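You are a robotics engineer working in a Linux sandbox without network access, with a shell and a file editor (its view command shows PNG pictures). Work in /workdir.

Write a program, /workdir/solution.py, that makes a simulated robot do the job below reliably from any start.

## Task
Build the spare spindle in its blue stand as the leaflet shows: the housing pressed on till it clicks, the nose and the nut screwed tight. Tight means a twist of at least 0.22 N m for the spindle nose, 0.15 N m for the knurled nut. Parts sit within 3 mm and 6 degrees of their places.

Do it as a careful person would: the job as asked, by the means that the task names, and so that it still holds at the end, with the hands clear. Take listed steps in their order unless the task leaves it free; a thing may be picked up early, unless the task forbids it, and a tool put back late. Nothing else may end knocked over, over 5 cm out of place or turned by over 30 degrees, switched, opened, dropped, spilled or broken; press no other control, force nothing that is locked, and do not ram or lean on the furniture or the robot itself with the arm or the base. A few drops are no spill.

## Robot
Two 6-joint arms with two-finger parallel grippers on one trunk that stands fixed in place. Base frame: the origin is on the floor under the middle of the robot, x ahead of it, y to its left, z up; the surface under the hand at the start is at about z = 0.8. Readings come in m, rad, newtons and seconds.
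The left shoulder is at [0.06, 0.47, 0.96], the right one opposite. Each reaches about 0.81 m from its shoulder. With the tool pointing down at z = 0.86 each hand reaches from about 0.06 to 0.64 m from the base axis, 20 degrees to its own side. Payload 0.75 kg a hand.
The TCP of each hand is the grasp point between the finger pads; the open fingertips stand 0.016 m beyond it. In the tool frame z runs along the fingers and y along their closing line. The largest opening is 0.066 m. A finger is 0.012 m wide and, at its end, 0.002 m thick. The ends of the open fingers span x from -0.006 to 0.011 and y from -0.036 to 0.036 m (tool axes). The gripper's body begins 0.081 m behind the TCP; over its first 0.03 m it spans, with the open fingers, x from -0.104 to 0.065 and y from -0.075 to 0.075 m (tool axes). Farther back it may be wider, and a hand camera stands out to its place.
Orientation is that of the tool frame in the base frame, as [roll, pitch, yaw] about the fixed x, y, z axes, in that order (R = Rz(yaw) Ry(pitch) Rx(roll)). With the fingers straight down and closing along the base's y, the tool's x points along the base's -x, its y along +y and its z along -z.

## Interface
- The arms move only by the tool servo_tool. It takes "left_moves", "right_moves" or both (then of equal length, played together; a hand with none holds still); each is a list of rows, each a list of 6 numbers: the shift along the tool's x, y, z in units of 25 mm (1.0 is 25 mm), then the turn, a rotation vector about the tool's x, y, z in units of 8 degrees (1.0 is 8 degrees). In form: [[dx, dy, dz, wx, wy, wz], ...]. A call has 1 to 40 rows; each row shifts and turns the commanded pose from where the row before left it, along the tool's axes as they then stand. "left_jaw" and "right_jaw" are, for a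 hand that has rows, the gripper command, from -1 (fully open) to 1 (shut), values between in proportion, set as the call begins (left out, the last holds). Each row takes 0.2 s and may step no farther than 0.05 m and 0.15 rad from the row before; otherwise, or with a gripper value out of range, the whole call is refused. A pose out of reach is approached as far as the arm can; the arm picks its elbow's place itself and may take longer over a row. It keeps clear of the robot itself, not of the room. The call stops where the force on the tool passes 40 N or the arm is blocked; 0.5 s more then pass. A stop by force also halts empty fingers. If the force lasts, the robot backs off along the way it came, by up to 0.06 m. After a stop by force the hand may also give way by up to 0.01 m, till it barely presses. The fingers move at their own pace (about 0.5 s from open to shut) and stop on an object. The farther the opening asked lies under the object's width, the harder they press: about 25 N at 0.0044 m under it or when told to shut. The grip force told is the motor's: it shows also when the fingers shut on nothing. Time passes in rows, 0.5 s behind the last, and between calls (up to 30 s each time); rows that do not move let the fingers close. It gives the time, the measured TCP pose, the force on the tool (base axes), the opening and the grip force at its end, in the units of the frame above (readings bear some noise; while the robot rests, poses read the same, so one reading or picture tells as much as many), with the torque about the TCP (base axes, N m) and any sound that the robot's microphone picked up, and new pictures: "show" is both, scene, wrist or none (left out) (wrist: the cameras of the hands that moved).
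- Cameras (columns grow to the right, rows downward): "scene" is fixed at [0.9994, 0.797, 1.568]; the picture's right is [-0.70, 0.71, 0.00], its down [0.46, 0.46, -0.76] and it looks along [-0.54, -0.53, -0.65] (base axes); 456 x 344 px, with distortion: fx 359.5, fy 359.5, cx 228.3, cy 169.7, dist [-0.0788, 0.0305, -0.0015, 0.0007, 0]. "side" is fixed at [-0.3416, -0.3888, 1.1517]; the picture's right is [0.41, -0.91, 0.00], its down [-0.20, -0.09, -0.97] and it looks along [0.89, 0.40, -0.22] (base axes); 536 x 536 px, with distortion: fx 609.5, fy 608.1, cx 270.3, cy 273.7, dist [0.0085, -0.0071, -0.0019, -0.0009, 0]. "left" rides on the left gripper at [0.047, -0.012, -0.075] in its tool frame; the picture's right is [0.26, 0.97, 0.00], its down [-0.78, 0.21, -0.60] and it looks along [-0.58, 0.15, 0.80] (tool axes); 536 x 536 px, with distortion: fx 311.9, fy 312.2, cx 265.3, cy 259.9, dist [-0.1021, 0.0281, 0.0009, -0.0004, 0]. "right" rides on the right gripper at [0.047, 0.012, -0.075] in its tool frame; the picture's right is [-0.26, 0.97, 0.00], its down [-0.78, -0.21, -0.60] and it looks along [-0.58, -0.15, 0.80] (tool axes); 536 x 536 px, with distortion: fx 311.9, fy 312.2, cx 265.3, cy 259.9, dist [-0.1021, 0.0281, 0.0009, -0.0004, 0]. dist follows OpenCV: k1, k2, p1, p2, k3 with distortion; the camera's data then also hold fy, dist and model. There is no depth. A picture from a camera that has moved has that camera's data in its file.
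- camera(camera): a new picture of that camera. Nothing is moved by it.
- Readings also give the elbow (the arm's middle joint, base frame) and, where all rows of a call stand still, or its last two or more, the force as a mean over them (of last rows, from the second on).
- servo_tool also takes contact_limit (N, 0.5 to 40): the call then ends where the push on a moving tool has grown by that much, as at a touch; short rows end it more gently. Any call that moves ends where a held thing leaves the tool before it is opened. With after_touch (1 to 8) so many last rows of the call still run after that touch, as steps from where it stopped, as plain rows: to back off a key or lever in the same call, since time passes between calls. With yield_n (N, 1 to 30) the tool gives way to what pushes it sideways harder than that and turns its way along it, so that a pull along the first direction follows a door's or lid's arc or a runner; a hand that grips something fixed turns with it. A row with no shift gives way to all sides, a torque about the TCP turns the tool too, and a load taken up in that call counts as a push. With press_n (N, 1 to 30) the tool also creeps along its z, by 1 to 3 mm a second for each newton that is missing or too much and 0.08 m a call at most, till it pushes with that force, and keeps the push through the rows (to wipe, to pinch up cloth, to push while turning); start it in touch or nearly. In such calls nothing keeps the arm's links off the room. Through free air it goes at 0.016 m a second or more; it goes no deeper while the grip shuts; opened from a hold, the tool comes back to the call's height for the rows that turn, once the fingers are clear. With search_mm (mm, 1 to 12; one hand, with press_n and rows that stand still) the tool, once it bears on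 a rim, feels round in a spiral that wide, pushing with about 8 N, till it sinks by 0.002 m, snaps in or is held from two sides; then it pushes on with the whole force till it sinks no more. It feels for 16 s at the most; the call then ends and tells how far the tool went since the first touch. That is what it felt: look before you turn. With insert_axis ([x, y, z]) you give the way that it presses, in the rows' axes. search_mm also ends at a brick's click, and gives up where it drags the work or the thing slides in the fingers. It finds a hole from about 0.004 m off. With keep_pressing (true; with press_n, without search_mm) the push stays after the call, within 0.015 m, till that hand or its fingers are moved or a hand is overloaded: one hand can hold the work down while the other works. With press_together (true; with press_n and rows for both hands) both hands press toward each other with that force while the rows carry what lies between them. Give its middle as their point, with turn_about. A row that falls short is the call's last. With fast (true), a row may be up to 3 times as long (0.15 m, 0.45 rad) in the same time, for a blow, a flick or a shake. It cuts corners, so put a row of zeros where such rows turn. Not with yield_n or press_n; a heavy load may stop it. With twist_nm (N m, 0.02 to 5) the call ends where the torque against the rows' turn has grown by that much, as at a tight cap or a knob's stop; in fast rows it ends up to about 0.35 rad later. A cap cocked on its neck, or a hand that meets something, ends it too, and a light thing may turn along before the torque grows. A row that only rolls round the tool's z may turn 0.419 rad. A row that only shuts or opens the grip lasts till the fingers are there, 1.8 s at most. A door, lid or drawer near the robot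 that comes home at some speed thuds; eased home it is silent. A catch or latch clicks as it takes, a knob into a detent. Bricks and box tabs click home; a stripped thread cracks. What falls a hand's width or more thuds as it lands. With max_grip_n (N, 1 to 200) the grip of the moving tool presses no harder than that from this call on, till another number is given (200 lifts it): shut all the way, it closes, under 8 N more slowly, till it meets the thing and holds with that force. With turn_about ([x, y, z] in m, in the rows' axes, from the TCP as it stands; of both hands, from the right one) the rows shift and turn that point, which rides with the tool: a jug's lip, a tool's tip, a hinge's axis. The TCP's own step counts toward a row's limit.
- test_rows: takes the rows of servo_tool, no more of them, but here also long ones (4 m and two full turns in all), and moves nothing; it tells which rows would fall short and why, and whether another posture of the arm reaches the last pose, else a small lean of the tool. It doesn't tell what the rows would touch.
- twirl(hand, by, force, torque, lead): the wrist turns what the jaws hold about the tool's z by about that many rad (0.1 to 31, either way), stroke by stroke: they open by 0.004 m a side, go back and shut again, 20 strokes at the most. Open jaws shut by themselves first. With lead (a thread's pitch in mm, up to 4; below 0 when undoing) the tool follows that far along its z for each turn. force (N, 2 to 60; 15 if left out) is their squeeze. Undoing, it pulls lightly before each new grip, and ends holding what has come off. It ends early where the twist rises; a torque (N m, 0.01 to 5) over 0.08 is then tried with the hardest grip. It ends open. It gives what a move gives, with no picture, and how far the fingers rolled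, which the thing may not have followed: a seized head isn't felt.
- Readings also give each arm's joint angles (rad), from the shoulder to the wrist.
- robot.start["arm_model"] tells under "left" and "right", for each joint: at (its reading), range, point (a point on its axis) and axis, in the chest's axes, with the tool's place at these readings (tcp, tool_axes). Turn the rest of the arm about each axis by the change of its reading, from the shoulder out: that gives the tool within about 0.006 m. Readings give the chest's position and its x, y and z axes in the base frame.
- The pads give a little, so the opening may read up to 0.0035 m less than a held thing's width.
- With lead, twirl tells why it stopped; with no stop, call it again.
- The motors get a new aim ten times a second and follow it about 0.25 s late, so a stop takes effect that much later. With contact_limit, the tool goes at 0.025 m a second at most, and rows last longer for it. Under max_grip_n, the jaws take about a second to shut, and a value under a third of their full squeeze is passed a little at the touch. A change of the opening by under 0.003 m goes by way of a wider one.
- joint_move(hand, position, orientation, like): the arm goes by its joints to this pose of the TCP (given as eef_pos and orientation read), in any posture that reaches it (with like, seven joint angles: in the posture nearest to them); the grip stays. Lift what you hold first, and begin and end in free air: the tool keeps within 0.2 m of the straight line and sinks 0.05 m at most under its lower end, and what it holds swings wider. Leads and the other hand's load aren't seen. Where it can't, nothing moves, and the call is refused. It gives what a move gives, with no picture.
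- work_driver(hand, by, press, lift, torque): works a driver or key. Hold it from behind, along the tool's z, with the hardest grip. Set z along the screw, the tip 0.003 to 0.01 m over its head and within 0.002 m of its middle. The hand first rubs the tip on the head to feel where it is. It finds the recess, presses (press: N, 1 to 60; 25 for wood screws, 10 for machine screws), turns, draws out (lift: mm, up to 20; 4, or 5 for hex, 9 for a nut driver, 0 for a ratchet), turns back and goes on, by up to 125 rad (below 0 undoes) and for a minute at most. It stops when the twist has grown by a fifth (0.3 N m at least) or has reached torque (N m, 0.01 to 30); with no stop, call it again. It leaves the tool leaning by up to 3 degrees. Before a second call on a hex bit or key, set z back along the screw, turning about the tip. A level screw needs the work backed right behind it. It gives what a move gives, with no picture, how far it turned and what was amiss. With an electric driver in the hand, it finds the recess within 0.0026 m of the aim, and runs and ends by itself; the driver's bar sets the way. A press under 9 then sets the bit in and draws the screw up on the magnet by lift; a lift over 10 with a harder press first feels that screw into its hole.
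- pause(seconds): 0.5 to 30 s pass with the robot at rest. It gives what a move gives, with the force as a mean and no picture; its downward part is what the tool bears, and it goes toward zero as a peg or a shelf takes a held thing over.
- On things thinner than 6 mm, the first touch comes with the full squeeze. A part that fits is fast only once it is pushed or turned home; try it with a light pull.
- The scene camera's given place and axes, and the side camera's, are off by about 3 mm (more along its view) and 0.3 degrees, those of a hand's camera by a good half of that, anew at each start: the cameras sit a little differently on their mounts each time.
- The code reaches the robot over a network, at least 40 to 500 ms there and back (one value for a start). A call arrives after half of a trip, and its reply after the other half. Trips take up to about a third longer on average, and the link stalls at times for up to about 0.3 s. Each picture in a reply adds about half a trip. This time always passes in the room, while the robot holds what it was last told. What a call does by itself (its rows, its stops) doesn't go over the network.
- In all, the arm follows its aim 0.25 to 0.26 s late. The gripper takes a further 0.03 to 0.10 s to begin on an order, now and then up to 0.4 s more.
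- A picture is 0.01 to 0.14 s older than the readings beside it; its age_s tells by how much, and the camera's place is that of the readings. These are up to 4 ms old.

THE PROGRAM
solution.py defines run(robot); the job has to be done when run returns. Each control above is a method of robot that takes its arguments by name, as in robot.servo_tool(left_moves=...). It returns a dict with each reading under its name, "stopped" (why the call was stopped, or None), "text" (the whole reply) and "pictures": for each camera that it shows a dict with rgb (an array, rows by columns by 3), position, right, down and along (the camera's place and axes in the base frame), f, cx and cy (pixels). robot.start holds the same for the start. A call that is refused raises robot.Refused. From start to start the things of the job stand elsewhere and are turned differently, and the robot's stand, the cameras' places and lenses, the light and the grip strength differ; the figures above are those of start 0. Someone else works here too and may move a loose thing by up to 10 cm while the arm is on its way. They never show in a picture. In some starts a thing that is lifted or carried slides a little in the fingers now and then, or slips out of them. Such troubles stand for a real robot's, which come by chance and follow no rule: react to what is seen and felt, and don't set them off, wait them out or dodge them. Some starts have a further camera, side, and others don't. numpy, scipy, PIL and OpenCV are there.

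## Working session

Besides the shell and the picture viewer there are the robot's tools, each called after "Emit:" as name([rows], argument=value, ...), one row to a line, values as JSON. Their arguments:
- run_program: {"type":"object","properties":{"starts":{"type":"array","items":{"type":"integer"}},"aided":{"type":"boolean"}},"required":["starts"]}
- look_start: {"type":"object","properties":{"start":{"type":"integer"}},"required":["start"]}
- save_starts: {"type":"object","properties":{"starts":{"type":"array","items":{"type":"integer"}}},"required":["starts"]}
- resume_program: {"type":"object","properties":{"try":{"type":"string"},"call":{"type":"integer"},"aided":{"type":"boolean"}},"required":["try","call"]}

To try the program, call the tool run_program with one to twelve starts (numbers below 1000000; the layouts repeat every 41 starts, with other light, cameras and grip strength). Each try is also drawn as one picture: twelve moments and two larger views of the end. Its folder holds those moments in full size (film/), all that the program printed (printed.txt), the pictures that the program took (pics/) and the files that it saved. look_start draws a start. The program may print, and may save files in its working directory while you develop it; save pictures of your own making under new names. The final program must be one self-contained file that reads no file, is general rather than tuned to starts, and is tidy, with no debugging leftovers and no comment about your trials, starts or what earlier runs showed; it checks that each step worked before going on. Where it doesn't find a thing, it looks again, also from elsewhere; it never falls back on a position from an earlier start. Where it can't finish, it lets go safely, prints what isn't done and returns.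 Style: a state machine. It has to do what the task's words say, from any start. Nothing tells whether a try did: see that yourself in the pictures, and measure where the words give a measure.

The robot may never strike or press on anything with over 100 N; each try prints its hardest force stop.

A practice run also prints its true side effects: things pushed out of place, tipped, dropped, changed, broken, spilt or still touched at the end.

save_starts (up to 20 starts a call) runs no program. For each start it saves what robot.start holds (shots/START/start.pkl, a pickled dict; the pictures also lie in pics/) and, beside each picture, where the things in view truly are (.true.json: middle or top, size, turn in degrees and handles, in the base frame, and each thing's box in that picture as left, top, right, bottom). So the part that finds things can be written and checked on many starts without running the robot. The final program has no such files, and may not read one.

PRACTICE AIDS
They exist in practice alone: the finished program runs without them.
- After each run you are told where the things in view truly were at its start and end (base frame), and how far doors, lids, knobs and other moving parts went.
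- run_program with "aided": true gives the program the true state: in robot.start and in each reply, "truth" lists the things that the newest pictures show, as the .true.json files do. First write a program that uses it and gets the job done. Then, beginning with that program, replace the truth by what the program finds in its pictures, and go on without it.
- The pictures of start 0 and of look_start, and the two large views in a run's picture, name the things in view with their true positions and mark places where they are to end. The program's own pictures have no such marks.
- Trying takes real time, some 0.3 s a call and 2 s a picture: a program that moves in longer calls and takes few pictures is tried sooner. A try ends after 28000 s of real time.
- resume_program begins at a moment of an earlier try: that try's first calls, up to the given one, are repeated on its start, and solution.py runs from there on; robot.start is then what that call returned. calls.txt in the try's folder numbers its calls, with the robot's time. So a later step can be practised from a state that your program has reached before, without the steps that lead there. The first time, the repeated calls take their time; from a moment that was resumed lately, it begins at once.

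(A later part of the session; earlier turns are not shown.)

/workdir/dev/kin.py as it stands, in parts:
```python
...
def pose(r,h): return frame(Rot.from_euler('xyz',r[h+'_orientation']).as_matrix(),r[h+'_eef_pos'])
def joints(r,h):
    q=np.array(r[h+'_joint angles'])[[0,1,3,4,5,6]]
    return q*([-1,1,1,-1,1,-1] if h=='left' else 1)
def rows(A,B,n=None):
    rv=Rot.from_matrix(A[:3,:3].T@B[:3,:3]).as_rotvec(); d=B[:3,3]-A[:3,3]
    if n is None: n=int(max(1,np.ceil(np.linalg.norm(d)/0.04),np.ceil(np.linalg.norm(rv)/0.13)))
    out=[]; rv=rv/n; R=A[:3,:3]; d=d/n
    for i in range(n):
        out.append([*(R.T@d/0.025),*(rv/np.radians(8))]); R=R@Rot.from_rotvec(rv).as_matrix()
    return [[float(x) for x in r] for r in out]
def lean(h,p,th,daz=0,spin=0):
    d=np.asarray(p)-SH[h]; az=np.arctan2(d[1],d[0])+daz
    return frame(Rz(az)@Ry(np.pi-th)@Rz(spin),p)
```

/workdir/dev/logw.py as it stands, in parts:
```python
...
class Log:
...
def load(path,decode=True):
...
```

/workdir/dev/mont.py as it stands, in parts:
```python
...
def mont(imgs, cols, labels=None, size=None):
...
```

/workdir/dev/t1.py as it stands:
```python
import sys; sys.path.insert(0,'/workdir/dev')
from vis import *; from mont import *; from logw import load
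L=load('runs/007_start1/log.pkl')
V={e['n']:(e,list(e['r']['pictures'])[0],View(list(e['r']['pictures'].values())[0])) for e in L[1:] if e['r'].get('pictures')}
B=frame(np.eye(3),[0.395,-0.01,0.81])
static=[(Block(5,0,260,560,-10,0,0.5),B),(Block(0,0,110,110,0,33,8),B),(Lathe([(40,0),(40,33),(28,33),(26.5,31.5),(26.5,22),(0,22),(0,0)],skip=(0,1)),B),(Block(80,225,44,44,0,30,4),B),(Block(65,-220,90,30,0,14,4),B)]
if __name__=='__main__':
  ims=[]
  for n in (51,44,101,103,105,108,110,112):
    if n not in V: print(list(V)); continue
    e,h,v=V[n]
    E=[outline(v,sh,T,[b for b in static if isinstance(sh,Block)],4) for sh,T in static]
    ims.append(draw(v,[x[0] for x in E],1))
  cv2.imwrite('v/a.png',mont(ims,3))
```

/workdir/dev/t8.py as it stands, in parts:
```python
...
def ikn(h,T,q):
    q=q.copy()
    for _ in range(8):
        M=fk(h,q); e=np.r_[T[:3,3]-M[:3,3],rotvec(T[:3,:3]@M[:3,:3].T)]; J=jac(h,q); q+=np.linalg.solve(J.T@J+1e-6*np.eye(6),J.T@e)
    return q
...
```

```bash
cd /workdir; cat dev/vis.py; cat dev/ba.py; cat dev/t5.py
```

```text
import cv2, numpy as np
from scipy.spatial.transform import Rotation as Rot
from kin import *
MM=1e-3
inv=np.linalg.inv
def unit(v): return v/np.linalg.norm(v,axis=-1,keepdims=True)
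def apply(T,p): return p@T[:3,:3].T+T[:3,3]
def rot(v): return cv2.Rodrigues(np.asarray(v,float))[0]
def rotvec(R): return Rot.from_matrix(R).as_rotvec()
def moved(T,d,about):
    R=rot(d[3:6]); return frame(R@T[:3,:3],R@(T[:3,3]-about)+about+d[:3])
class View:
    def __init__(s,p):
        s.rgb=p['rgb']; s.f=np.array([p['f'],p.get('fy',p['f'])]); s.c=np.array([p['cx'],p['cy']]); s.dist=np.array(p.get('dist',np.zeros(5)),float)
        s.read=frame(Rot.from_matrix(np.c_[p['right'],p['down'],p['along']]).as_matrix(),p['position']); s.T=s.read.copy()
        s.img=cv2.GaussianBlur(s.rgb.astype(np.float32),(0,0),0.7); s.h,s.w=s.rgb.shape[:2]
    def pix(s,P):
        z=np.maximum(P[...,2],1e-3); x=np.clip(P[...,0]/z,-2,2); y=np.clip(P[...,1]/z,-2,2); k1,k2,p1,p2,k3=s.dist; r=x*x+y*y
        g=1+r*(k1+r*(k2+r*k3))
        return np.stack([x*g+2*p1*x*y+p2*(r+2*x*x),y*g+p1*(r+2*y*y)+2*p2*x*y],-1)*s.f+s.c
    def project(s,P,T=None): return s.pix(apply(inv(s.T if T is None else T),np.asarray(P,float)))
    def rays(s,u):
        K=np.array([[s.f[0],0,s.c[0]],[0,s.f[1],s.c[1]],[0,0,1]])
        x=cv2.undistortPointsIter(np.asarray(u,float).reshape(-1,1,2),K,s.dist,None,None,(1,20,0)).reshape(-1,2)
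        return unit(np.c_[x,np.ones(len(x))])@s.T[:3,:3].T
    def on_plane(s,u,z):
        d=s.rays(u); return s.T[:3,3]+d*((z-s.T[2,3])/d[:,2])[:,None]
    def sample(s,u,img=None):
        u=u.astype(np.float32); return cv2.remap(s.img if img is None else img,u[...,0],u[...,1],cv2.INTER_LINEAR,borderMode=cv2.BORDER_REPLICATE)
class Lathe:
    """profile (r,z) mm, counter-clockwise in the r-z plane (outer wall upward)"""
    def __init__(s,prof,skip=()):
        s.p=np.array(prof,float)[:,:2]*MM; s.q=np.roll(s.p,-1,0); d=unit(s.q-s.p); s.n=np.c_[d[:,1],-d[:,0]]; s.skip=skip
        s.vn=unit(s.n+np.roll(s.n,1,0)+1e-9)
    def edges(s,c,step):
        P=[];T=[];N=[];G=[]; rho=np.hypot(c[0],c[1]); ph=np.arctan2(c[1],c[0])
        for i,(r,z) in enumerate(s.p):
            if r>1e-5 and i not in s.skip:
                a=ph+np.linspace(0,2*np.pi,max(12,int(2*np.pi*r/step)),endpoint=False); e=np.c_[np.cos(a),np.sin(a),0*a]
                P.append(e*r+UP*z); T.append(np.cross(UP,e)); N.append(e*s.vn[i,0]+UP*s.vn[i,1]); G.append(np.full(len(a),i))
            nr,nz=s.n[i]; L=np.linalg.norm(s.q[i]-s.p[i])
            if nr>0.2 and L>1.4*MM and 100+i not in s.skip:
                k=(r-nz/nr*(c[2]-z))/max(rho,1e-9)
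                if abs(k)<1:
                    m=max(1,int(L/step)); t=((np.arange(m)+0.5)/m)[:,None]; rz=s.p[i]+t*(s.q[i]-s.p[i])
                    for sg in (-1,1):
                        a=ph+sg*np.arccos(k); e=np.array([np.cos(a),np.sin(a),0])
                        P.append(rz[:,:1]*e+rz[:,1:]*UP); T.append(np.tile(-nz*e+nr*UP,(m,1))); N.append(np.tile(nr*e+nz*UP,(m,1))); G.append(np.full(m,100+i))
        return np.vstack(P),np.vstack(T),np.vstack(N),np.concatenate(G)
    def hides(s,P,c):
        d=c-P; hit=np.zeros(len(P),bool)
        A=d[:,0]**2+d[:,1]**2; B=P[:,0]*d[:,0]+P[:,1]*d[:,1]; C=P[:,0]**2+P[:,1]**2
        with np.errstate(all='ignore'):
            for (r0,z0),(r1,z1) in zip(s.p,s.q):
                if abs(z1-z0)<1e-7:
                    t=(z0-P[:,2])/d[:,2]; rr=A*t*t+2*B*t+C
                    hit|=(t>0)&(t<1)&(rr>=min(r0,r1)**2)&(rr<=max(r0,r1)**2)
                elif max(r0,r1)>0:
                    k=(r1-r0)/(z1-z0); u=r0+k*(P[:,2]-z0); v=k*d[:,2]
                    a=A-v*v; b=B-u*v; root=np.sqrt(b*b-a*(C-u*u))
                    for t in ((-b+root)/a,(-b-root)/a):
                        z=P[:,2]+t*d[:,2]; hit|=(t>0)&(t<1)&(z>=min(z0,z1))&(z<=max(z0,z1))
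        return hit
class Block:
    def __init__(s,x,y,a,b,z0,z1,r,foot=True):
        x,y,a,b,z0,z1,r=np.array([x,y,a,b,z0,z1,r])*MM; s.mid=np.array([x,y,0]); s.a,s.b,s.z0,s.z1,s.r=a/2-r,b/2-r,z0,z1,r; s.foot=foot
        t=np.arange(16)*np.pi/8; n=np.c_[np.cos(t),np.sin(t),0*t]
        s.N=np.vstack([n,UP,-UP]); s.D=np.r_[n@s.mid+abs(n[:,0])*s.a+abs(n[:,1])*s.b+r,z1,-z0]
    def edges(s,c,step):
        P=[];N=[];G=[];T=[]
        for k in range(4):
            R=Rz(k*np.pi/2); a,b=(s.a,s.b) if k%2==0 else (s.b,s.a); m=max(2,int(2*b/step))
            y=((np.arange(m)+.5)/m*2-1)*b; p=np.c_[np.full(m,a+s.r),y,0*y]; n=np.tile([1.,0,0],(m,1))
            m=int(max(s.r,0)*1.57/step+0.5)
            if m:
                t=(np.arange(m)+.5)/m*np.pi/2; e=np.c_[np.cos(t),np.sin(t),0*t]; p=np.vstack([p,[a,b,0]+s.r*e]); n=np.vstack([n,e])
            p=p@R.T+s.mid; n=n@R.T
            for j,z in enumerate((s.z1,s.z0) if s.foot else (s.z1,)):
                P.append(p+UP*z); T.append(np.cross(UP,n)); N.append(unit(n+UP)); G.append(np.full(len(p),k+4*j))
            o=R@[a,b,0]+s.mid; v=c-o; m=int((s.z1-s.z0)/step)
            for sg in (-1,1):
                t=np.arctan2(v[1],v[0])+sg*np.arccos(min(1,s.r/np.hypot(v[0],v[1])))
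                if m and (t-k*np.pi/2)%(2*np.pi)<np.pi/2:
                    e=np.array([np.cos(t),np.sin(t),0]); z=s.z0+(np.arange(m)+.5)/m*(s.z1-s.z0)
                    P.append(o+s.r*e+z[:,None]*UP); T.append(np.tile(UP,(m,1))); N.append(np.tile(e,(m,1))); G.append(np.full(m,8))
        return np.vstack(P),np.vstack(T),np.vstack(N),np.concatenate(G)
    def hides(s,P,c):
        a=P@s.N.T-s.D; b=(c-P)@s.N.T
        with np.errstate(all='ignore'): t=-a/b
        return np.maximum(np.where(b<0,t,0).max(1),0)<np.minimum(np.where(b>=0,t,1).min(1),1)
def outline(v,shape,T,hiders=(),px=3,mask=None,full=False):
    """visible edge samples in world"""
    c=apply(inv(T),v.T[:3,3]); mid=getattr(shape,'mid',np.zeros(3))
    step=px*np.linalg.norm(c-mid)/v.f[0]; P,t,n,g=shape.edges(c,step)
    Q=P+n*0.15*MM; W=apply(T,P); Pc=apply(inv(v.T),W); u=v.pix(Pc)
    ok=(Pc[:,2]>0.02)&(u>3).all(1)&(u[:,0]<v.w-4)&(u[:,1]<v.h-4)
    ok[ok]=~shape.hides(Q[ok],c); Q=apply(T,Q)
    for sh,H in hiders:
        if sh is not shape and ok.any(): Hi=inv(H); ok[ok]=~sh.hides(apply(Hi,Q[ok]),apply(Hi,v.T[:3,3]))
    if mask is not None: ok[ok]=mask[u[ok,1].astype(int),u[ok,0].astype(int)]==0
    if full: return W[ok],t[ok]@T[:3,:3].T,g[ok],ok,c,step
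    return W[ok],t[ok]@T[:3,:3].T,g[ok]
def normals(v,P,t):
    u=v.project(P); d=unit(v.project(P+t*1e-4)-u+1e-12); return u,np.c_[d[:,1],-d[:,0]]
def response(v,u,n,reach):
    k=np.arange(-reach-1,reach+2); t=np.c_[-n[:,1],n[:,0]]
    line=u[:,None]+k[None,:,None]*n[:,None]
    I=(v.sample(line)+v.sample(line+1.2*t[:,None])+v.sample(line-1.2*t[:,None]))/3
    g=np.linalg.norm(I[:,2:]-I[:,:-2],axis=2)/2
    lum=I[:,1:-1].mean(2)
    a,b,c=g[:,:-2],g[:,1:-1],g[:,2:]; peak=(b>a)&(b>=c)
    off=k[2:-2]+np.clip(0.5*(a-c)/np.minimum(a-2*b+c,-1e-6),-.5,.5)
    rel=b/(lum[:,1:-1]+25); st=np.where(peak,rel**2/(rel**2+0.06**2),0)
    return off,st
def soft(off,st,pred,sig):
    w=st*np.exp(-0.5*((off-pred[:,None])/sig)**2); W=w.sum(1)
    return (w*off).sum(1)/(W+1e-9),W/(W+0.15)
def draw(v,items,scale=2,box=None,gain=1):
    im=cv2.resize(np.clip(v.rgb[...,::-1]*float(gain),0,255).astype(np.uint8),None,fx=scale,fy=scale,interpolation=cv2.INTER_CUBIC)
    for k,P in enumerate(items):
        if len(P):
            for u in (v.project(P)+0.5)*scale-0.5: cv2.circle(im,(int(u[0]*16),int(u[1]*16)),12,[(0,0,255),(0,255,0),(255,0,255),(0,255,255),(255,255,0)][k%5],-1,cv2.LINE_AA,4)
    if box is not None: x0,y0,x1,y1=[max(0,int(b*scale)) for b in box]; im=im[y0:y1,x0:x1]
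    return im
def oriented(v,blur=1.5):
    gx=cv2.Sobel(v.img,cv2.CV_32F,1,0)/8; gy=cv2.Sobel(v.img,cv2.CV_32F,0,1)/8; lum=v.img.mean(2)+25
    xx=(gx*gx).sum(2); yy=(gy*gy).sum(2); xy=(gx*gy).sum(2); m=(xx+yy)/lum**2; st=m/(m+0.06**2); ang=0.5*np.arctan2(2*xy,xx-yy)
    return np.array([cv2.GaussianBlur((st*np.cos(ang-k*np.pi/12)**8).astype(np.float32),(0,0),blur) for k in range(12)])
def shift_scores(G,u,n,R):
    Gp=np.pad(G,((0,0),(R+1,R+1),(R+1,R+1))); b=np.round(np.arctan2(n[:,1],n[:,0])*12/np.pi).astype(int)%12; S=np.zeros((2*R+1,2*R+1),np.float32)
    for (x,y),k in zip(np.round(u).astype(int)+1,b): S+=Gp[k,y:y+2*R+1,x:x+2*R+1]
    return S
def fit_camera(v,bodies,mask,sigs=(6,4,3,2,1.5,1,0.8),prior=(0.01,0.05),extra=()):
    T0=v.T.copy(); c=T0[:3,3]
    for sig in sigs:
        E=[outline(v,sh,T,[b for b in list(bodies)+list(extra) if not(isinstance(sh,Lathe) and isinstance(b[0],Block))],4,mask) for sh,T in bodies]
        P=np.vstack([e[0] for e in E]); t=np.vstack([e[1] for e in E]); u,n=normals(v,P,t); off,st=response(v,u,n,int(2.5*sig+2))
        J=np.stack([((v.project(P,moved(v.T,d,v.T[:3,3]))-u)*n).sum(1)/1e-5 for d in np.eye(6)*1e-5],1)
        x=np.zeros(6); e0=np.r_[v.T[:3,3]-c,rotvec(v.T[:3,:3]@T0[:3,:3].T)]; L=np.diag(np.repeat(prior,3)**-2.)
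        for _ in range(6):
            y,w=soft(off,st,J@x,sig); w2=w/(2*sig)**2; H=(J.T*w2)@J+L; x=np.linalg.solve(H,(J.T*w2)@y-L@e0)
        r=y-J@x; v.T=moved(v.T,x,v.T[:3,3])
    return E,w,r,H
def lookup(v,G,u,n):
    b=np.round(np.arctan2(n[...,1],n[...,0])*12/np.pi).astype(int)%12
    x=np.round(u[...,0]).astype(int); y=np.round(u[...,1]).astype(int)
    return G[b,np.clip(y,0,v.h-1),np.clip(x,0,v.w-1)]*((x>=0)&(x<v.w)&(y>=0)&(y<v.h))
def coarse(v,bodies,mask,about,span=7,step=1.0):
    G=oriented(v,2.5*step)*(mask==0)
    E=[outline(v,sh,T,[b for b in bodies if not(isinstance(sh,Lathe) and isinstance(b[0],Block))],7) for sh,T in bodies]
    P=np.vstack([e[0] for e in E]); t=np.vstack([e[1] for e in E]); u,n=normals(v,P,t)
    g=np.radians(np.arange(-span,span+.01,step)); D=np.array(np.meshgrid(g,g,g)).reshape(3,-1).T
    R=Rot.from_rotvec(D).as_matrix()
    Pc=(np.einsum('nj,kji->kni',P-about,R)+about-v.T[:3,3])@v.T[:3,:3]
    S=lookup(v,G,v.pix(Pc),n[None]).sum(1); k=S.argmax()
    v.T=moved(v.T,np.r_[0,0,0,D[k]],about); return S[k]/len(P)
from vis import *
def hiders_for(name,bodies):
    return [b for k,b in bodies.items() if k!=name and not (name=='pocket' and k=='stand') and not(name.endswith('hole') and k=='burrblock') and k not in('label','mat','board')]
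def ba(views,build,par,free,sigs,cam_prior=(0.01,0.05),use=None,par_sd=3.0,px=3,verbose=True):
    """views: list of (View,mask,key); build(par,key)->{name:(shape,T)}"""
    par=dict(par); K=len(free); T0=[v.T.copy() for v,_,_ in views]; p0=np.array([par[k] for k in free])
    for sig in sigs:
        data=[]
        for v,mask,key in views:
            b=build(par,key); bp=[build({**par,k:par[k]+1e-3},key) for k in free]; Ps=[];ts=[];Js=[];Gs=[]
            for name,(sh,T) in b.items():
                if use and not use(name,key): continue
                P,t,g,ok,c,step=outline(v,sh,T,hiders_for(name,b),px,mask,True)
                if not len(P): continue
                u,n=normals(v,P,t); J=np.zeros((len(P),K))
                for j in range(K):
                    s2,T2=bp[j][name]
                    same=np.allclose(T2,T,atol=1e-9,rtol=0) and (np.array_equal(s2.p,sh.p) if hasattr(sh,'p') else np.array_equal(s2.D,sh.D))
                    if same: continue
                    Q=s2.edges(c,step)[0]
                    if len(Q)==len(ok): J[:,j]=((v.project(apply(T2,Q[ok]))-u)*n).sum(1)/1e-3
                Ps.append(P);ts.append(t);Js.append(J);Gs+=[(name,x) for x in g]
            if not Ps: data.append(None); continue
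            P=np.vstack(Ps);t=np.vstack(ts);u,n=normals(v,P,t); off,st=response(v,u,n,int(2.5*sig+2))
            Jc=np.stack([((v.project(P,moved(v.T,d,v.T[:3,3]))-u)*n).sum(1)/1e-5 for d in np.eye(6)*1e-5],1)
            data.append((np.vstack(Js),Jc,off,st,Gs))
        N=K+6*len(views); x=np.zeros(N)
        for _ in range(6):
            H=np.zeros((N,N)); g=np.zeros(N); H[:K,:K]=np.eye(K)/par_sd**2; g[:K]=(p0-[par[k] for k in free])/par_sd**2; stats={}
            for i,d in enumerate(data):
                v=views[i][0]; ic=K+6*i+np.arange(6); L=np.repeat(cam_prior,3)**-2.; H[ic,ic]+=L; g[ic]-=L*np.r_[v.T[:3,3]-T0[i][:3,3],rotvec(v.T[:3,:3]@T0[i][:3,:3].T)]
                if d is None: continue
                idx=np.r_[np.arange(K),ic]; J=np.c_[d[0],d[1]]; y,w=soft(d[2],d[3],J@x[idx],sig); w2=w/(2*sig)**2
                H[np.ix_(idx,idx)]+=(J.T*w2)@J; g[idx]+=(J.T*w2)@y
                for G,a,b_ in zip(d[4],w,y-J@x[idx]): stats.setdefault(G,[]).append((a,b_))
            x=np.linalg.solve(H,g)
        for j,k in enumerate(free): par[k]+=x[j]
        for i,(v,_,_) in enumerate(views): v.T=moved(v.T,x[K+6*i:K+6*i+6],v.T[:3,3])
    sd=np.sqrt(np.diag(inv(H)))
    if verbose:
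        print(' '.join(f'{k}={par[k]:.2f}({sd[j]:.2f})' for j,k in enumerate(free)))
        print(' '.join(f"{G[0]}.{G[1]}:n{len(a)},w{np.mean([b[0] for b in a]):.2f},r{np.sqrt(np.average([b[1]**2 for b in a],weights=[b[0]+1e-9 for b in a])):.2f}" for G,a in sorted(stats.items())))
    return par
from t1 import *
from ba import *
import pickle
P=pickle.load(open('dev/poses007.pkl','rb'))
par=dict(ma=254,mb=554,mz=0,ba=260,bb=560,sz=33,sa=110,sr=8,p1=28,p2=26.5,pz=31.5,pf=22,ra=46,rz=30,rr=4,ua=102,ub=34,uz=14,ur=4,lx=-113,la=13,lb=130,h1=5.5)
def build(p,key=None):
    return dict(board=(Block(5,0,p['ba'],p['bb'],-10,-10+1e-3,1,foot=False),B),mat=(Block(5,0,p['ma'],p['mb'],-1,p['mz'],0.1,foot=False),B),stand=(Block(0,0,p['sa'],p['sa'],0,p['sz'],p['sr']),B),
      pocket=(Lathe([(40,0),(40,p['sz']),(p['p1'],p['sz']),(p['p2'],p['pz']),(p['p2'],p['pf']),(0,p['pf']),(0,0)],skip=(0,1,100)),B),
      rotorblock=(Block(80,225,p['ra'],p['ra'],0,p['rz'],p['rr']),B),burrblock=(Block(55,-220,p['ua'],p['ub'],0,p['uz'],p['ur']),B),label=(Block(p['lx'],0,p['la'],p['lb'],-1,0.2,0.1,foot=False),B),
      hole=(Lathe([(p['h1']+1,p['uz']-1),(p['h1']+1,p['uz']),(p['h1'],p['uz']),(p['h1'],p['uz']-1)],skip=(0,1,3)),B@frame(np.eye(3),[0.02,-0.22,0])))
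if __name__=='__main__':
  views=[]
  for n,(e,h,v) in V.items():
    mask=np.load(f'dev/mask_{h}.npy'); Tt=pose(e['r'],h)
    D=frame(rot(np.radians([1.2,-2.6,2.2] if h=='left' else [-0.8,-2.3,3.2])),[0,0,0]); Tn=Tt@D; Tn[:3,3]+=np.array([-6,-1,6] if h=='left' else [-3,2,1])*MM
    v.T=Tn@inv(Tt)@v.read
    b=list(build(par).values())
    coarse(v,b[1:],mask,Tn[:3,3],3,0.5)
    views.append((v,mask,n))
  def bb(p,k):
    b=build(p); b['board']=(b['board'][0],B); return b
  use=lambda name,key: name!='board'
  par=ba(views,build,par,[],(5,4,3,2),cam_prior=(0.004,0.03),use=use,verbose=False)
  par=ba(views,build,par,[k for k in par if k not in('ba','bb','mz')],(2,1.5,1,0.8,0.8),use=use)
  pickle.dump(({n:v.T for v,_,n in views},par),open('dev/poses007b.pkl','wb'))
  for v,_,n in views:
    e,h,_=V[n]; Tt=pose(e['r'],h); Tn=v.T@inv(v.read)@Tt; D=inv(Tt)@Tn
    print(n,h,'tool rot',np.degrees(rotvec(D[:3,:3])).round(2),'dp',((Tn-Tt)[:3,3]*1000).round(1),joints(e['r'],h).round(2))
```

```bash
cd /workdir; cat dev/t1.py dev/t6.py dev/t8.py dev/mont.py dev/rect.py; ls v | tail -50; ls start0/pics; cat start0/pics/000_scene.true.json 2>/dev/null | head -50; ls shots/0 shots/0/pics
```

```text
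import sys; sys.path.insert(0,'/workdir/dev')
from vis import *; from mont import *; from logw import load
L=load('runs/007_start1/log.pkl')
V={e['n']:(e,list(e['r']['pictures'])[0],View(list(e['r']['pictures'].values())[0])) for e in L[1:] if e['r'].get('pictures')}
B=frame(np.eye(3),[0.395,-0.01,0.81])
static=[(Block(5,0,260,560,-10,0,0.5),B),(Block(0,0,110,110,0,33,8),B),(Lathe([(40,0),(40,33),(28,33),(26.5,31.5),(26.5,22),(0,22),(0,0)],skip=(0,1)),B),(Block(80,225,44,44,0,30,4),B),(Block(65,-220,90,30,0,14,4),B)]
if __name__=='__main__':
  ims=[]
  for n in (51,44,101,103,105,108,110,112):
    if n not in V: print(list(V)); continue
    e,h,v=V[n]
    E=[outline(v,sh,T,[b for b in static if isinstance(sh,Block)],4) for sh,T in static]
    ims.append(draw(v,[x[0] for x in E],1))
  cv2.imwrite('v/a.png',mont(ims,3))
from t5 import *
from scipy.optimize import least_squares
P,par=pickle.load(open('dev/poses007b.pkl','rb'))
# refit with top edges only, get H
def fitH(v,mask):
    b=build(par); b.pop('board')
    for sig in (1.5,1,0.8):
        E=[outline(v,sh,T,hiders_for(k,b),3,mask) for k,(sh,T) in b.items()]
        keep=[(e[2]<4)|(e[2]==8)|(k=='pocket') for e,k in zip(E,b)]
        Pp=np.vstack([e[0][k] for e,k in zip(E,keep)]); t=np.vstack([e[1][k] for e,k in zip(E,keep)]); u,n=normals(v,Pp,t); off,st=response(v,u,n,int(2.5*sig+2))
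        J=np.stack([((v.project(Pp,moved(v.T,d,v.T[:3,3]))-u)*n).sum(1)/1e-5 for d in np.eye(6)*1e-5],1); x=np.zeros(6)
        for _ in range(6):
            y,w=soft(off,st,J@x,sig); w2=w/(2*sig)**2; H=(J.T*w2)@J+np.diag([1e4]*3+[1e3]*3); x=np.linalg.solve(H,(J.T*w2)@y)
        v.T=moved(v.T,x,v.T[:3,3])
    return H
for h in SH:
    D=[]
    for n,(e,hh,v) in V.items():
        if hh!=h or n in (36,98): continue
        v.T=P[n]; H=fitH(v,np.load(f'dev/mask_{h}.npy')); Tt=pose(e['r'],h)
        if not D: X=inv(Tt)@v.read
        Tt=v.read@inv(X); q=ik(h,Tt); qr=joints(e['r'],h)
        if abs(q[3]-qr[3])>1.5: q=np.array([*q[:3],(q[3])%(2*np.pi)-np.pi,-q[4],(q[5])%(2*np.pi)-np.pi])
        if abs(q[4])<0.3: q=qr
        D.append((n,q,v.T,np.linalg.cholesky(H).T,inv(fk(h,q))@v.read,np.array(e['r'][h+'_force'])))
    def pred(x,q,X,mode):
        dq=x[:6].copy()
        if mode>=1:
            a,b,c=np.sin(q[1]+OFF),np.sin(q[1]+q[2]),np.sin(q[1]+q[2]+q[4])
            dq[1]+=x[12]*(0.55*a+0.35*b+0.1*c); dq[2]+=x[13]*(0.78*b+0.22*c); dq[4]+=x[14]*c
        T=fk(h,q+dq)
        if mode>=2: T[:3,3]+=x[15:18]
        return T@X@frame(rot(x[9:12]),x[6:9])
    sd=np.r_[[0.05]*6,[0.002]*3,[0.005]*3,[0.03]*3,[0.005]*3]
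    for mode in (0,1,2):
        def err(x,d):
            T=pred(x,d[1],d[4],mode); return np.r_[T[:3,3]-d[2][:3,3],rotvec(T[:3,:3]@d[2][:3,:3].T)]
        r=least_squares(lambda x:np.r_[np.concatenate([d[3]@err(x,d) for d in D]),x/sd],np.zeros(18),loss='soft_l1',x_scale=sd)
        Er=np.array([err(r.x,d) for d in D])*[1e3,1e3,1e3,57.3,57.3,57.3]
        print(h,mode,'cost',round(r.cost),'dq',np.degrees(r.x[:6]).round(2),'mount',(r.x[6:9]*1e3).round(1),np.degrees(r.x[9:12]).round(2),'sag',np.degrees(r.x[12:15]).round(2),(r.x[15:]*1e3).round(1),'rms',np.median(abs(Er),0).round(2))
    for d,e in zip(D,Er): print(d[0],e.round(2),(np.sqrt(np.diag(inv(d[3].T@d[3])))*[1e3,1e3,1e3,57.3,57.3,57.3]).round(2),d[5])
import sys; sys.path.insert(0,'/workdir/dev')
from vis import *; from logw import load
def jac(h,q):
    T=fk(h,q); return np.array([np.r_[(fk(h,q+d)[:3,3]-T[:3,3]),rotvec(fk(h,q+d)[:3,:3]@T[:3,:3].T)]/1e-6 for d in np.eye(6)*1e-6]).T
def ikn(h,T,q):
    q=q.copy()
    for _ in range(8):
        M=fk(h,q); e=np.r_[T[:3,3]-M[:3,3],rotvec(T[:3,:3]@M[:3,:3].T)]; J=jac(h,q); q+=np.linalg.solve(J.T@J+1e-6*np.eye(6),J.T@e)
    return q
if __name__=='__main__':
 for run in ('006','007'):
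  L=load(f'runs/{run}_start1/log.pkl',False)
  for h in SH:
    C=pose(L[0]['r'],h); D=[]; ql=joints(L[0]['r'],h)
    for e in L[1:]:
        rw=e['kw'].get(h+'_moves')
        if e['name']!='servo_tool' or not rw: continue
        for r in rw: C=C@frame(rot(np.array(r[3:])*np.radians(8)),np.array(r[:3])*0.025)
        q=joints(e['r'],h); qm=ikn(h,pose(e['r'],h),q); qc=ikn(h,C,q)
        tau=jac(h,qm).T@np.r_[e['r'][h+'_force'],e['r'][h+'_torque']]
        if abs(q[4])>0.4: D.append((qc-qm,tau,q-ql,len(rw)>1 and not any(rw[-1]),q))
        ql=q
    if len(D)<10: continue
    E=np.array([d[0] for d in D]); Tq=np.array([d[1] for d in D]); M=np.array([d[2] for d in D])
    print(run,h,len(D))
    for j in range(6):
        a=np.polyfit(E[:,j],Tq[:,j],1); p=M[:,j]>0.0025; n=M[:,j]<-0.0025
        print(' j',j,'slope %.1f off %.2f corr %.2f'%(a[0],a[1],np.corrcoef(E[:,j],Tq[:,j])[0,1]),'lag+ mrad',np.percentile(E[p,j]*1e3,[10,50,90]).round(1) if p.any() else '','lag-',np.percentile(E[n,j]*1e3,[10,50,90]).round(1) if n.any() else '')
    if run=='007' and h=='right':
        for d in D[:24]: print((d[0]*1e3).round(1),d[2].round(2),d[3],d[4].round(1))
import cv2, numpy as np, sys
def mont(imgs, cols, labels=None, size=None):
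    if size is None: size=(max(i.shape[1] for i in imgs),max(i.shape[0] for i in imgs))
    out=[]
    for k,i in enumerate(imgs):
        s=min(size[0]/i.shape[1],size[1]/i.shape[0])
        j=cv2.resize(i,(int(i.shape[1]*s),int(i.shape[0]*s)),interpolation=cv2.INTER_CUBIC if s>1 else cv2.INTER_AREA)
        c=np.zeros((size[1],size[0],3),np.uint8); c[:j.shape[0],:j.shape[1]]=j if j.ndim==3 else j[...,None]
        if labels: cv2.putText(c,str(labels[k]),(3,14),0,0.5,(0,0,255),1)
        out.append(c)
    while len(out)%cols: out.append(np.zeros_like(out[0]))
    return np.vstack([np.hstack(out[i:i+cols]) for i in range(0,len(out),cols)])
from vis import *; from mont import *
def rect(v,o,ex,ey,xr,yr,s,gain=None,grid=5):
    X,Y=np.meshgrid(np.arange(xr[0],xr[1],1/s),np.arange(yr[1],yr[0],-1/s))
    W=o+(X[...,None]*ex+Y[...,None]*ey)*MM; im=v.sample(v.project(W.reshape(-1,3)).reshape(*X.shape,2),v.rgb.astype(np.float32))[...,::-1]
    im=(np.clip(im/np.percentile(im,99),0,1)**0.65*255).astype(np.uint8).copy()
    for x in range(xr[0],xr[1],grid):
        for y in range(yr[0],yr[1],grid): cv2.circle(im,(int((x-xr[0])*s),int((yr[1]-y)*s)),1,(0,0,255) if x==0 or y==0 else (0,255,0) if x%10==0 and y%10==0 else (0,120,0),-1)
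    return im
def side(v,o,xr,yr,s,a=UP):
    d=o-v.T[:3,3]; ex=unit(np.cross(d,a)); return rect(v,o,ex,a,xr,yr,s)
def top(v,o,r,s):
    d=o-v.T[:3,3]; ex=unit(np.cross(d,UP)); return rect(v,o,ex,np.cross(UP,ex),(-r,r),(-r,r),s)
a.png
a0.png
a1.png
a2.png
b.png
000_left.json
000_left.png
000_right.json
000_right.png
000_scene.json
000_scene.png
000_side.json
000_side.png
shots/0:
pics
start.pkl

shots/0/pics:
000_left.json
000_left.png
000_left.true.json
000_right.json
000_right.png
000_right.true.json
000_scene.json
000_scene.png
000_scene.true.json
000_side.json
000_side.png
000_side.true.json
```

View /workdir/start0/pics/000_scene.png

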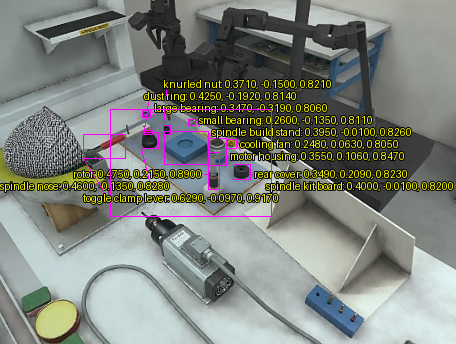

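```bash
cd /workdir; cat > dev/t9.py <<'E'
import sys; sys.path.insert(0,'/workdir/dev')
from vis import *; from mont import *; from logw import load
L=load('runs/008_start0/log.pkl')
ims=[];lab=[]
for e in L[1:]:
    for c,p in (e['r'].get('pictures') or {}).items():
        ims.append(((p['rgb'][...,::-1]/255.)**0.7*255).astype(np.uint8)); lab.append(f"{e['n']} {c} {e['r'][c+'_gripper_width']}")
print(lab)
cv2.imwrite('v/a.png',mont(ims,3,lab))
E
python dev/t9.py; cat shots/0/pics/000_scene.true.json | head -c 2500
```

```text
['9 right 0.033', '9 left 0.0329', '10 right 0.0158', '10 left 0.0161', '11 right 0.0001', '11 left 0.0', '13 left 0.0', '15 left 0.0', '25 left 0.0', '27 left 0.0']
{"time_s": 0.0, "things": [{"name": "rear cover", "centre": [0.349, 0.209, 0.823], "size": [0.052, 0.052, 0.026], "yaw": -38.0, "tilt": 0, "foot_top_z": [0.81, 0.836], "box": [233, 164, 250, 179]}, {"name": "small bearing", "centre": [0.26, -0.135, 0.811], "size": [0.026, 0.026, 0.012], "yaw": -45.0, "tilt": 30, "foot_top_z": [0.797, 0.826], "box": [188, 119, 195, 125]}, {"name": "rotor", "centre": [0.475, 0.215, 0.89], "size": [0.029, 0.029, 0.156], "yaw": -90.0, "tilt": 0, "foot_top_z": [0.812, 0.968], "box": [208, 152, 219, 189]}, {"name": "cooling fan", "centre": [0.248, 0.063, 0.805], "size": [0.038, 0.038, 0.01], "yaw": 162.0, "tilt": 0, "foot_top_z": [0.8, 0.81], "box": [226, 139, 236, 148]}, {"name": "large bearing", "centre": [0.347, -0.319, 0.806], "size": [0.032, 0.032, 0.013], "yaw": 153.0, "tilt": 0, "foot_top_z": [0.8, 0.813], "box": [142, 110, 150, 117]}, {"name": "dust ring", "centre": [0.425, -0.192, 0.814], "size": [0.028, 0.027, 0.009], "yaw": 3.0, "tilt": 0, "foot_top_z": [0.81, 0.819], "box": [144, 130, 152, 134]}, {"name": "brass collet", "centre": [0.311, -0.212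, 0.819], "size": [0.012, 0.012, 0.018], "yaw": 135.0, "tilt": 0, "foot_top_z": [0.81, 0.828]}, {"name": "long trimming burr", "centre": [0.485, -0.23, 0.835], "size": [0.008, 0.008, 0.05], "yaw": -90.0, "tilt": 0, "foot_top_z": [0.81, 0.86]}, {"name": "motor housing", "centre": [0.355, 0.106, 0.847], "size": [0.052, 0.052, 0.075], "yaw": 146.0, "tilt": 0, "foot_top_z": [0.81, 0.885], "box": [209, 138, 226, 165]}, {"name": "spindle nose", "centre": [0.46, -0.135, 0.828], "size": [0.055, 0.055, 0.036], "yaw": -90.0, "tilt": 0, "foot_top_z": [0.81, 0.846], "box": [141, 132, 158, 148]}, {"name": "knurled nut", "centre": [0.371, -0.15, 0.821], "size": [0.025, 0.024, 0.022], "yaw": -117.0, "tilt": 0, "foot_top_z": [0.81, 0.832], "box": [163, 125, 170, 134]}, {"name": "spindle build stand", "centre": [0.395, -0.01, 0.826], "size": [0.11, 0.11, 0.033], "yaw": -90.0, "tilt": 0, "foot_top_z": [0.81, 0.843], "box": [164, 131, 208, 164]}, {"name": "spindle kit board", "centre": [0.4, -0.01, 0.82], "size": [0.56, 0.26, 0.04], "yaw": -90.0, "tilt": 0, "foot_top_z": [0.8, 0.84], "box": [110, 109, 271, 216]}, {"name": "toggle clamp lever", "centre": [0.629, -0.097, 0.917], "handles": [[0.603, -0.097, 0.918]], "moves": "turns", "axis": [0.0, 1.0, 0.0], "pivot": [0.68, -0.097, 0.9], "now": -0.0, "shut_open": [0.0, 62.0], "box": [83, 134, 125, 158]}]}
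```

View /workdir/v/a.png

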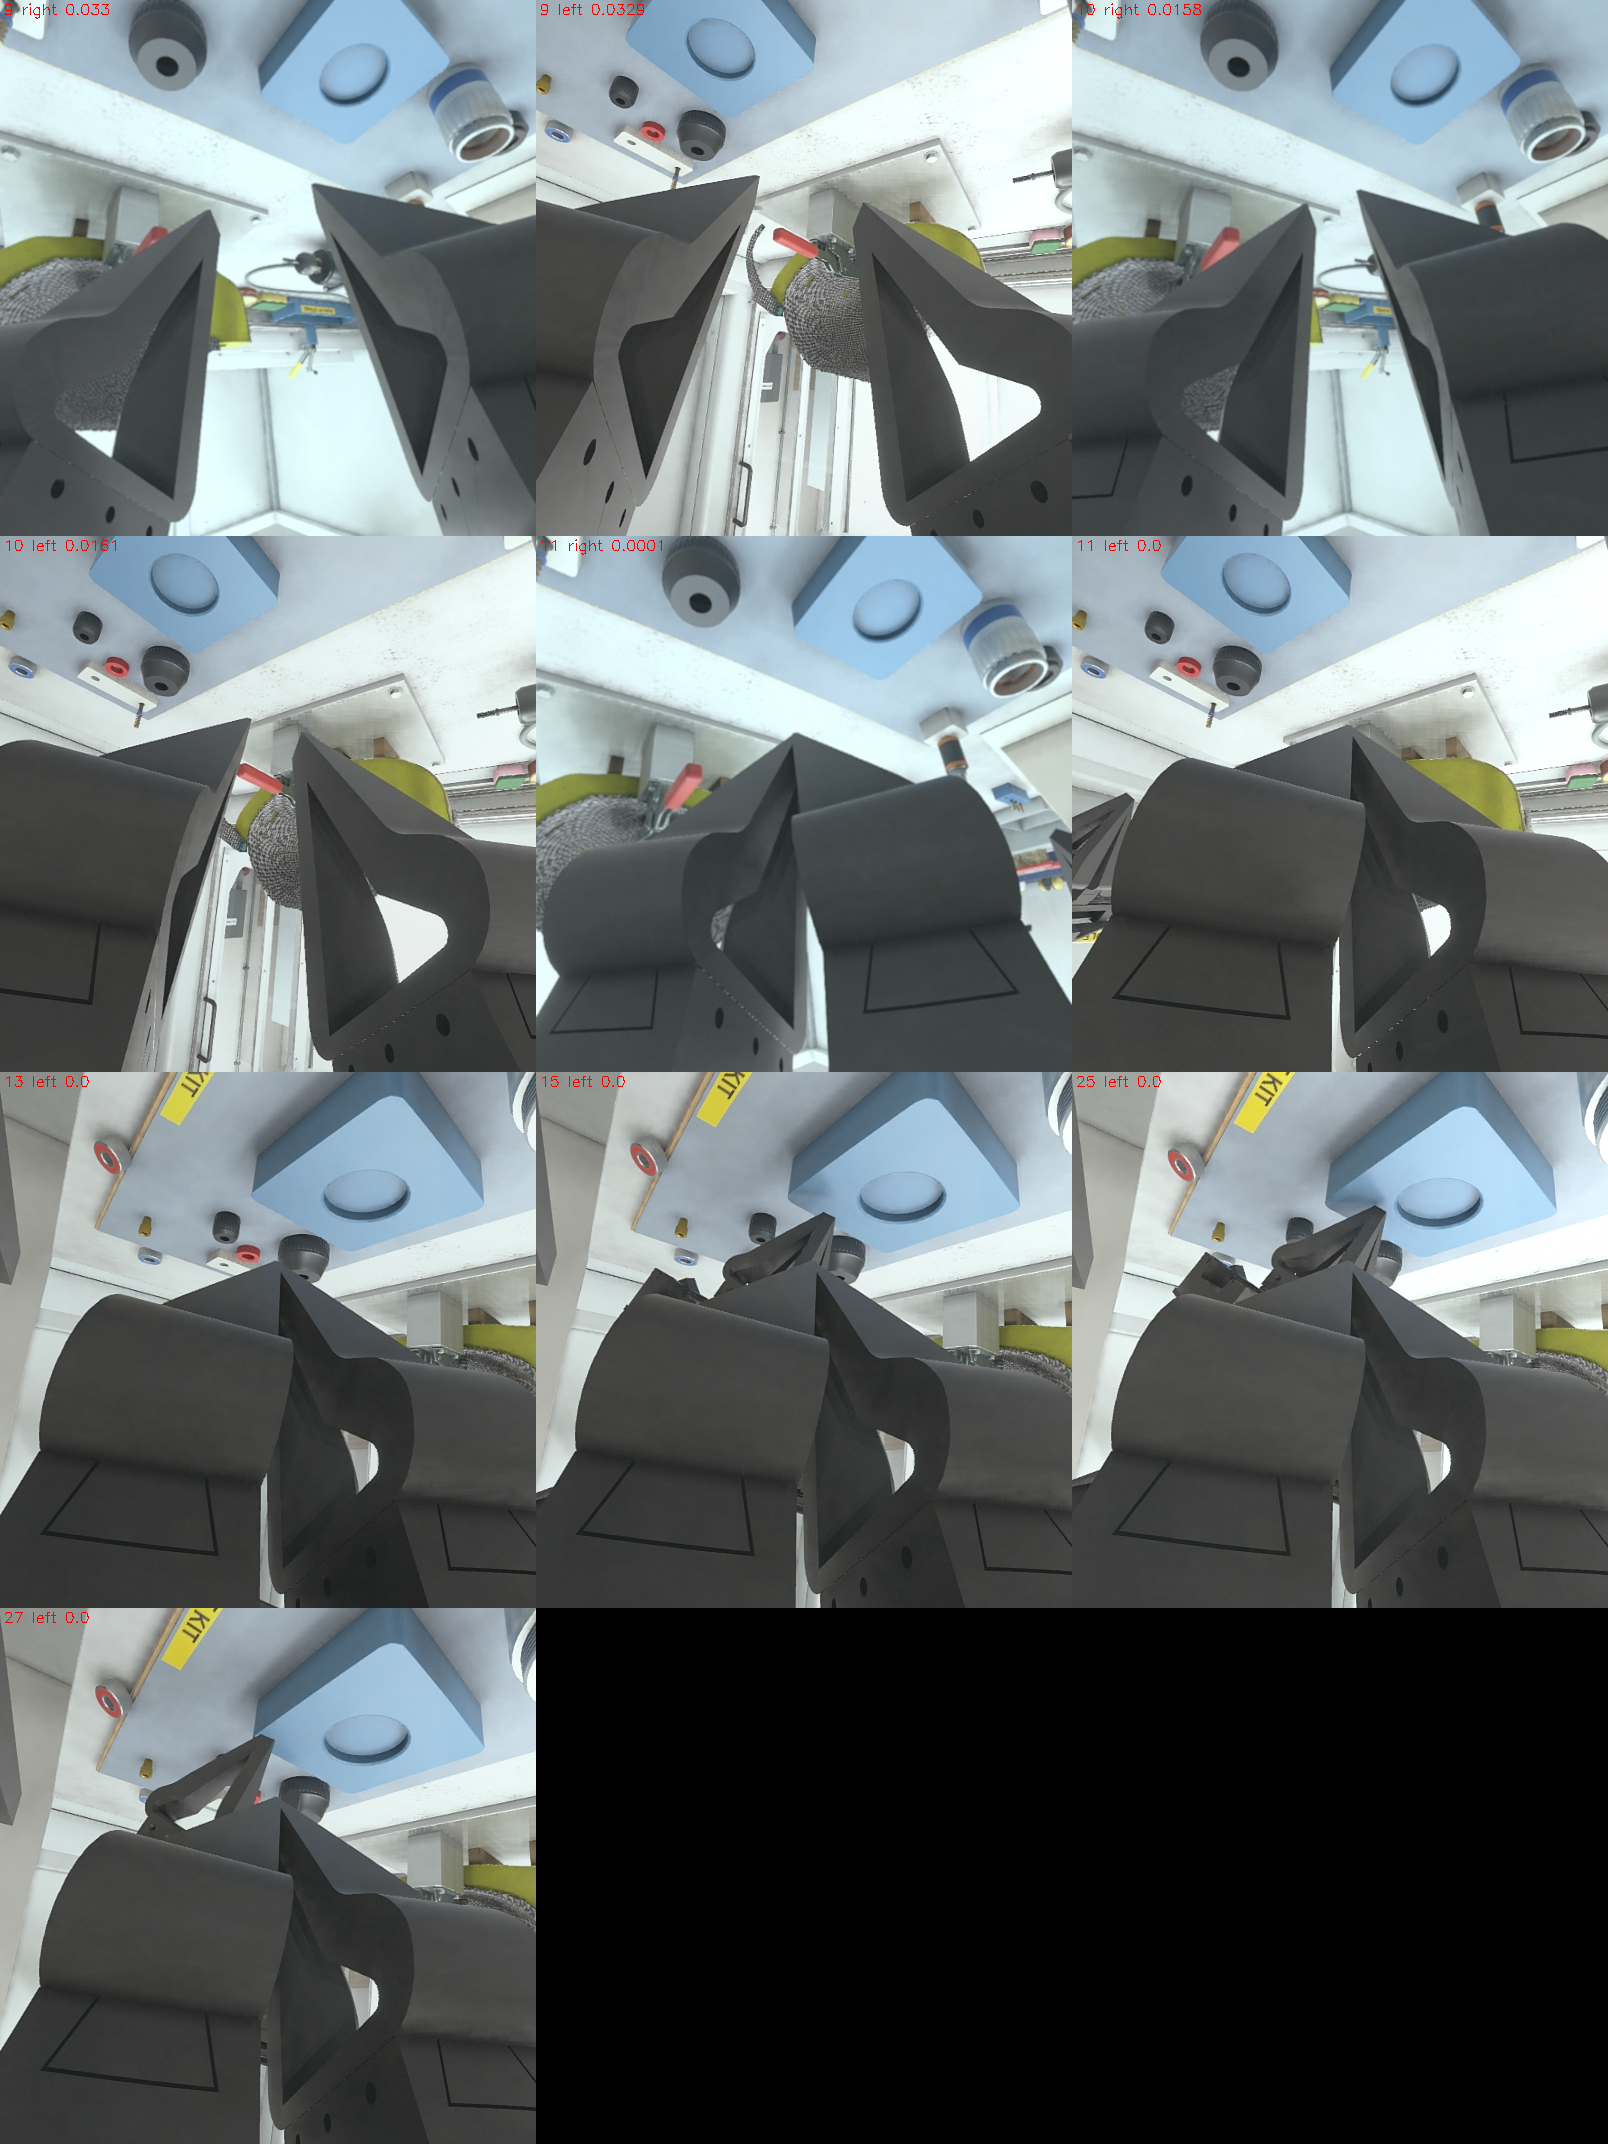

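```bash
cd /workdir; cat > solution.py <<'E'
import sys; sys.path.insert(0,'/workdir/dev')
from t8 import *
from logw import Log
import time, pickle
def run(robot):
    robot=Log(robot); rng=np.random.default_rng(0)
    C={}; Q={}; out=[]
    for p,th in (([0.40,0.10,1.03],0.6),([0.36,0.25,0.95],0.45)):
      for h in SH:
        s=np.sign(SH[h][1]); C[h]=lean(h,np.array(p)*[1,s,1],th); Q[h]=ik(h,C[h])
        r=robot.joint_move(hand=h,position=C[h][:3,3].tolist(),orientation=Rot.from_matrix(C[h][:3,:3]).as_euler('xyz').tolist())
      off=np.zeros(6); sg=np.ones(6)
      for k in range(90):
        if k%30<12: d=np.full(6,0.005)*(1 if k//30%2==0 else -1)*np.array([1,1,-1,1,1,1])
        elif k%30<15: d=np.zeros(6)
        else: d=-off*0.4+rng.normal(0,0.012,6)
        off+=d; kw={}
        for h in SH:
            B=fk(h,Q[h]+off); kw[h+'_moves']=rows(C[h],B,1); C[h]=B
        r=robot.servo_tool(**kw)
        out.append((r['time_s'],{h:(Q[h]+off,ikn(h,pose(r,h),Q[h]),joints(r,h),np.r_[r[h+'_force'],r[h+'_torque']]) for h in SH}))
    pickle.dump(out,open('steps.pkl','wb')); print(r.keys(), r['text'])
E
```

```text
(no output)
```

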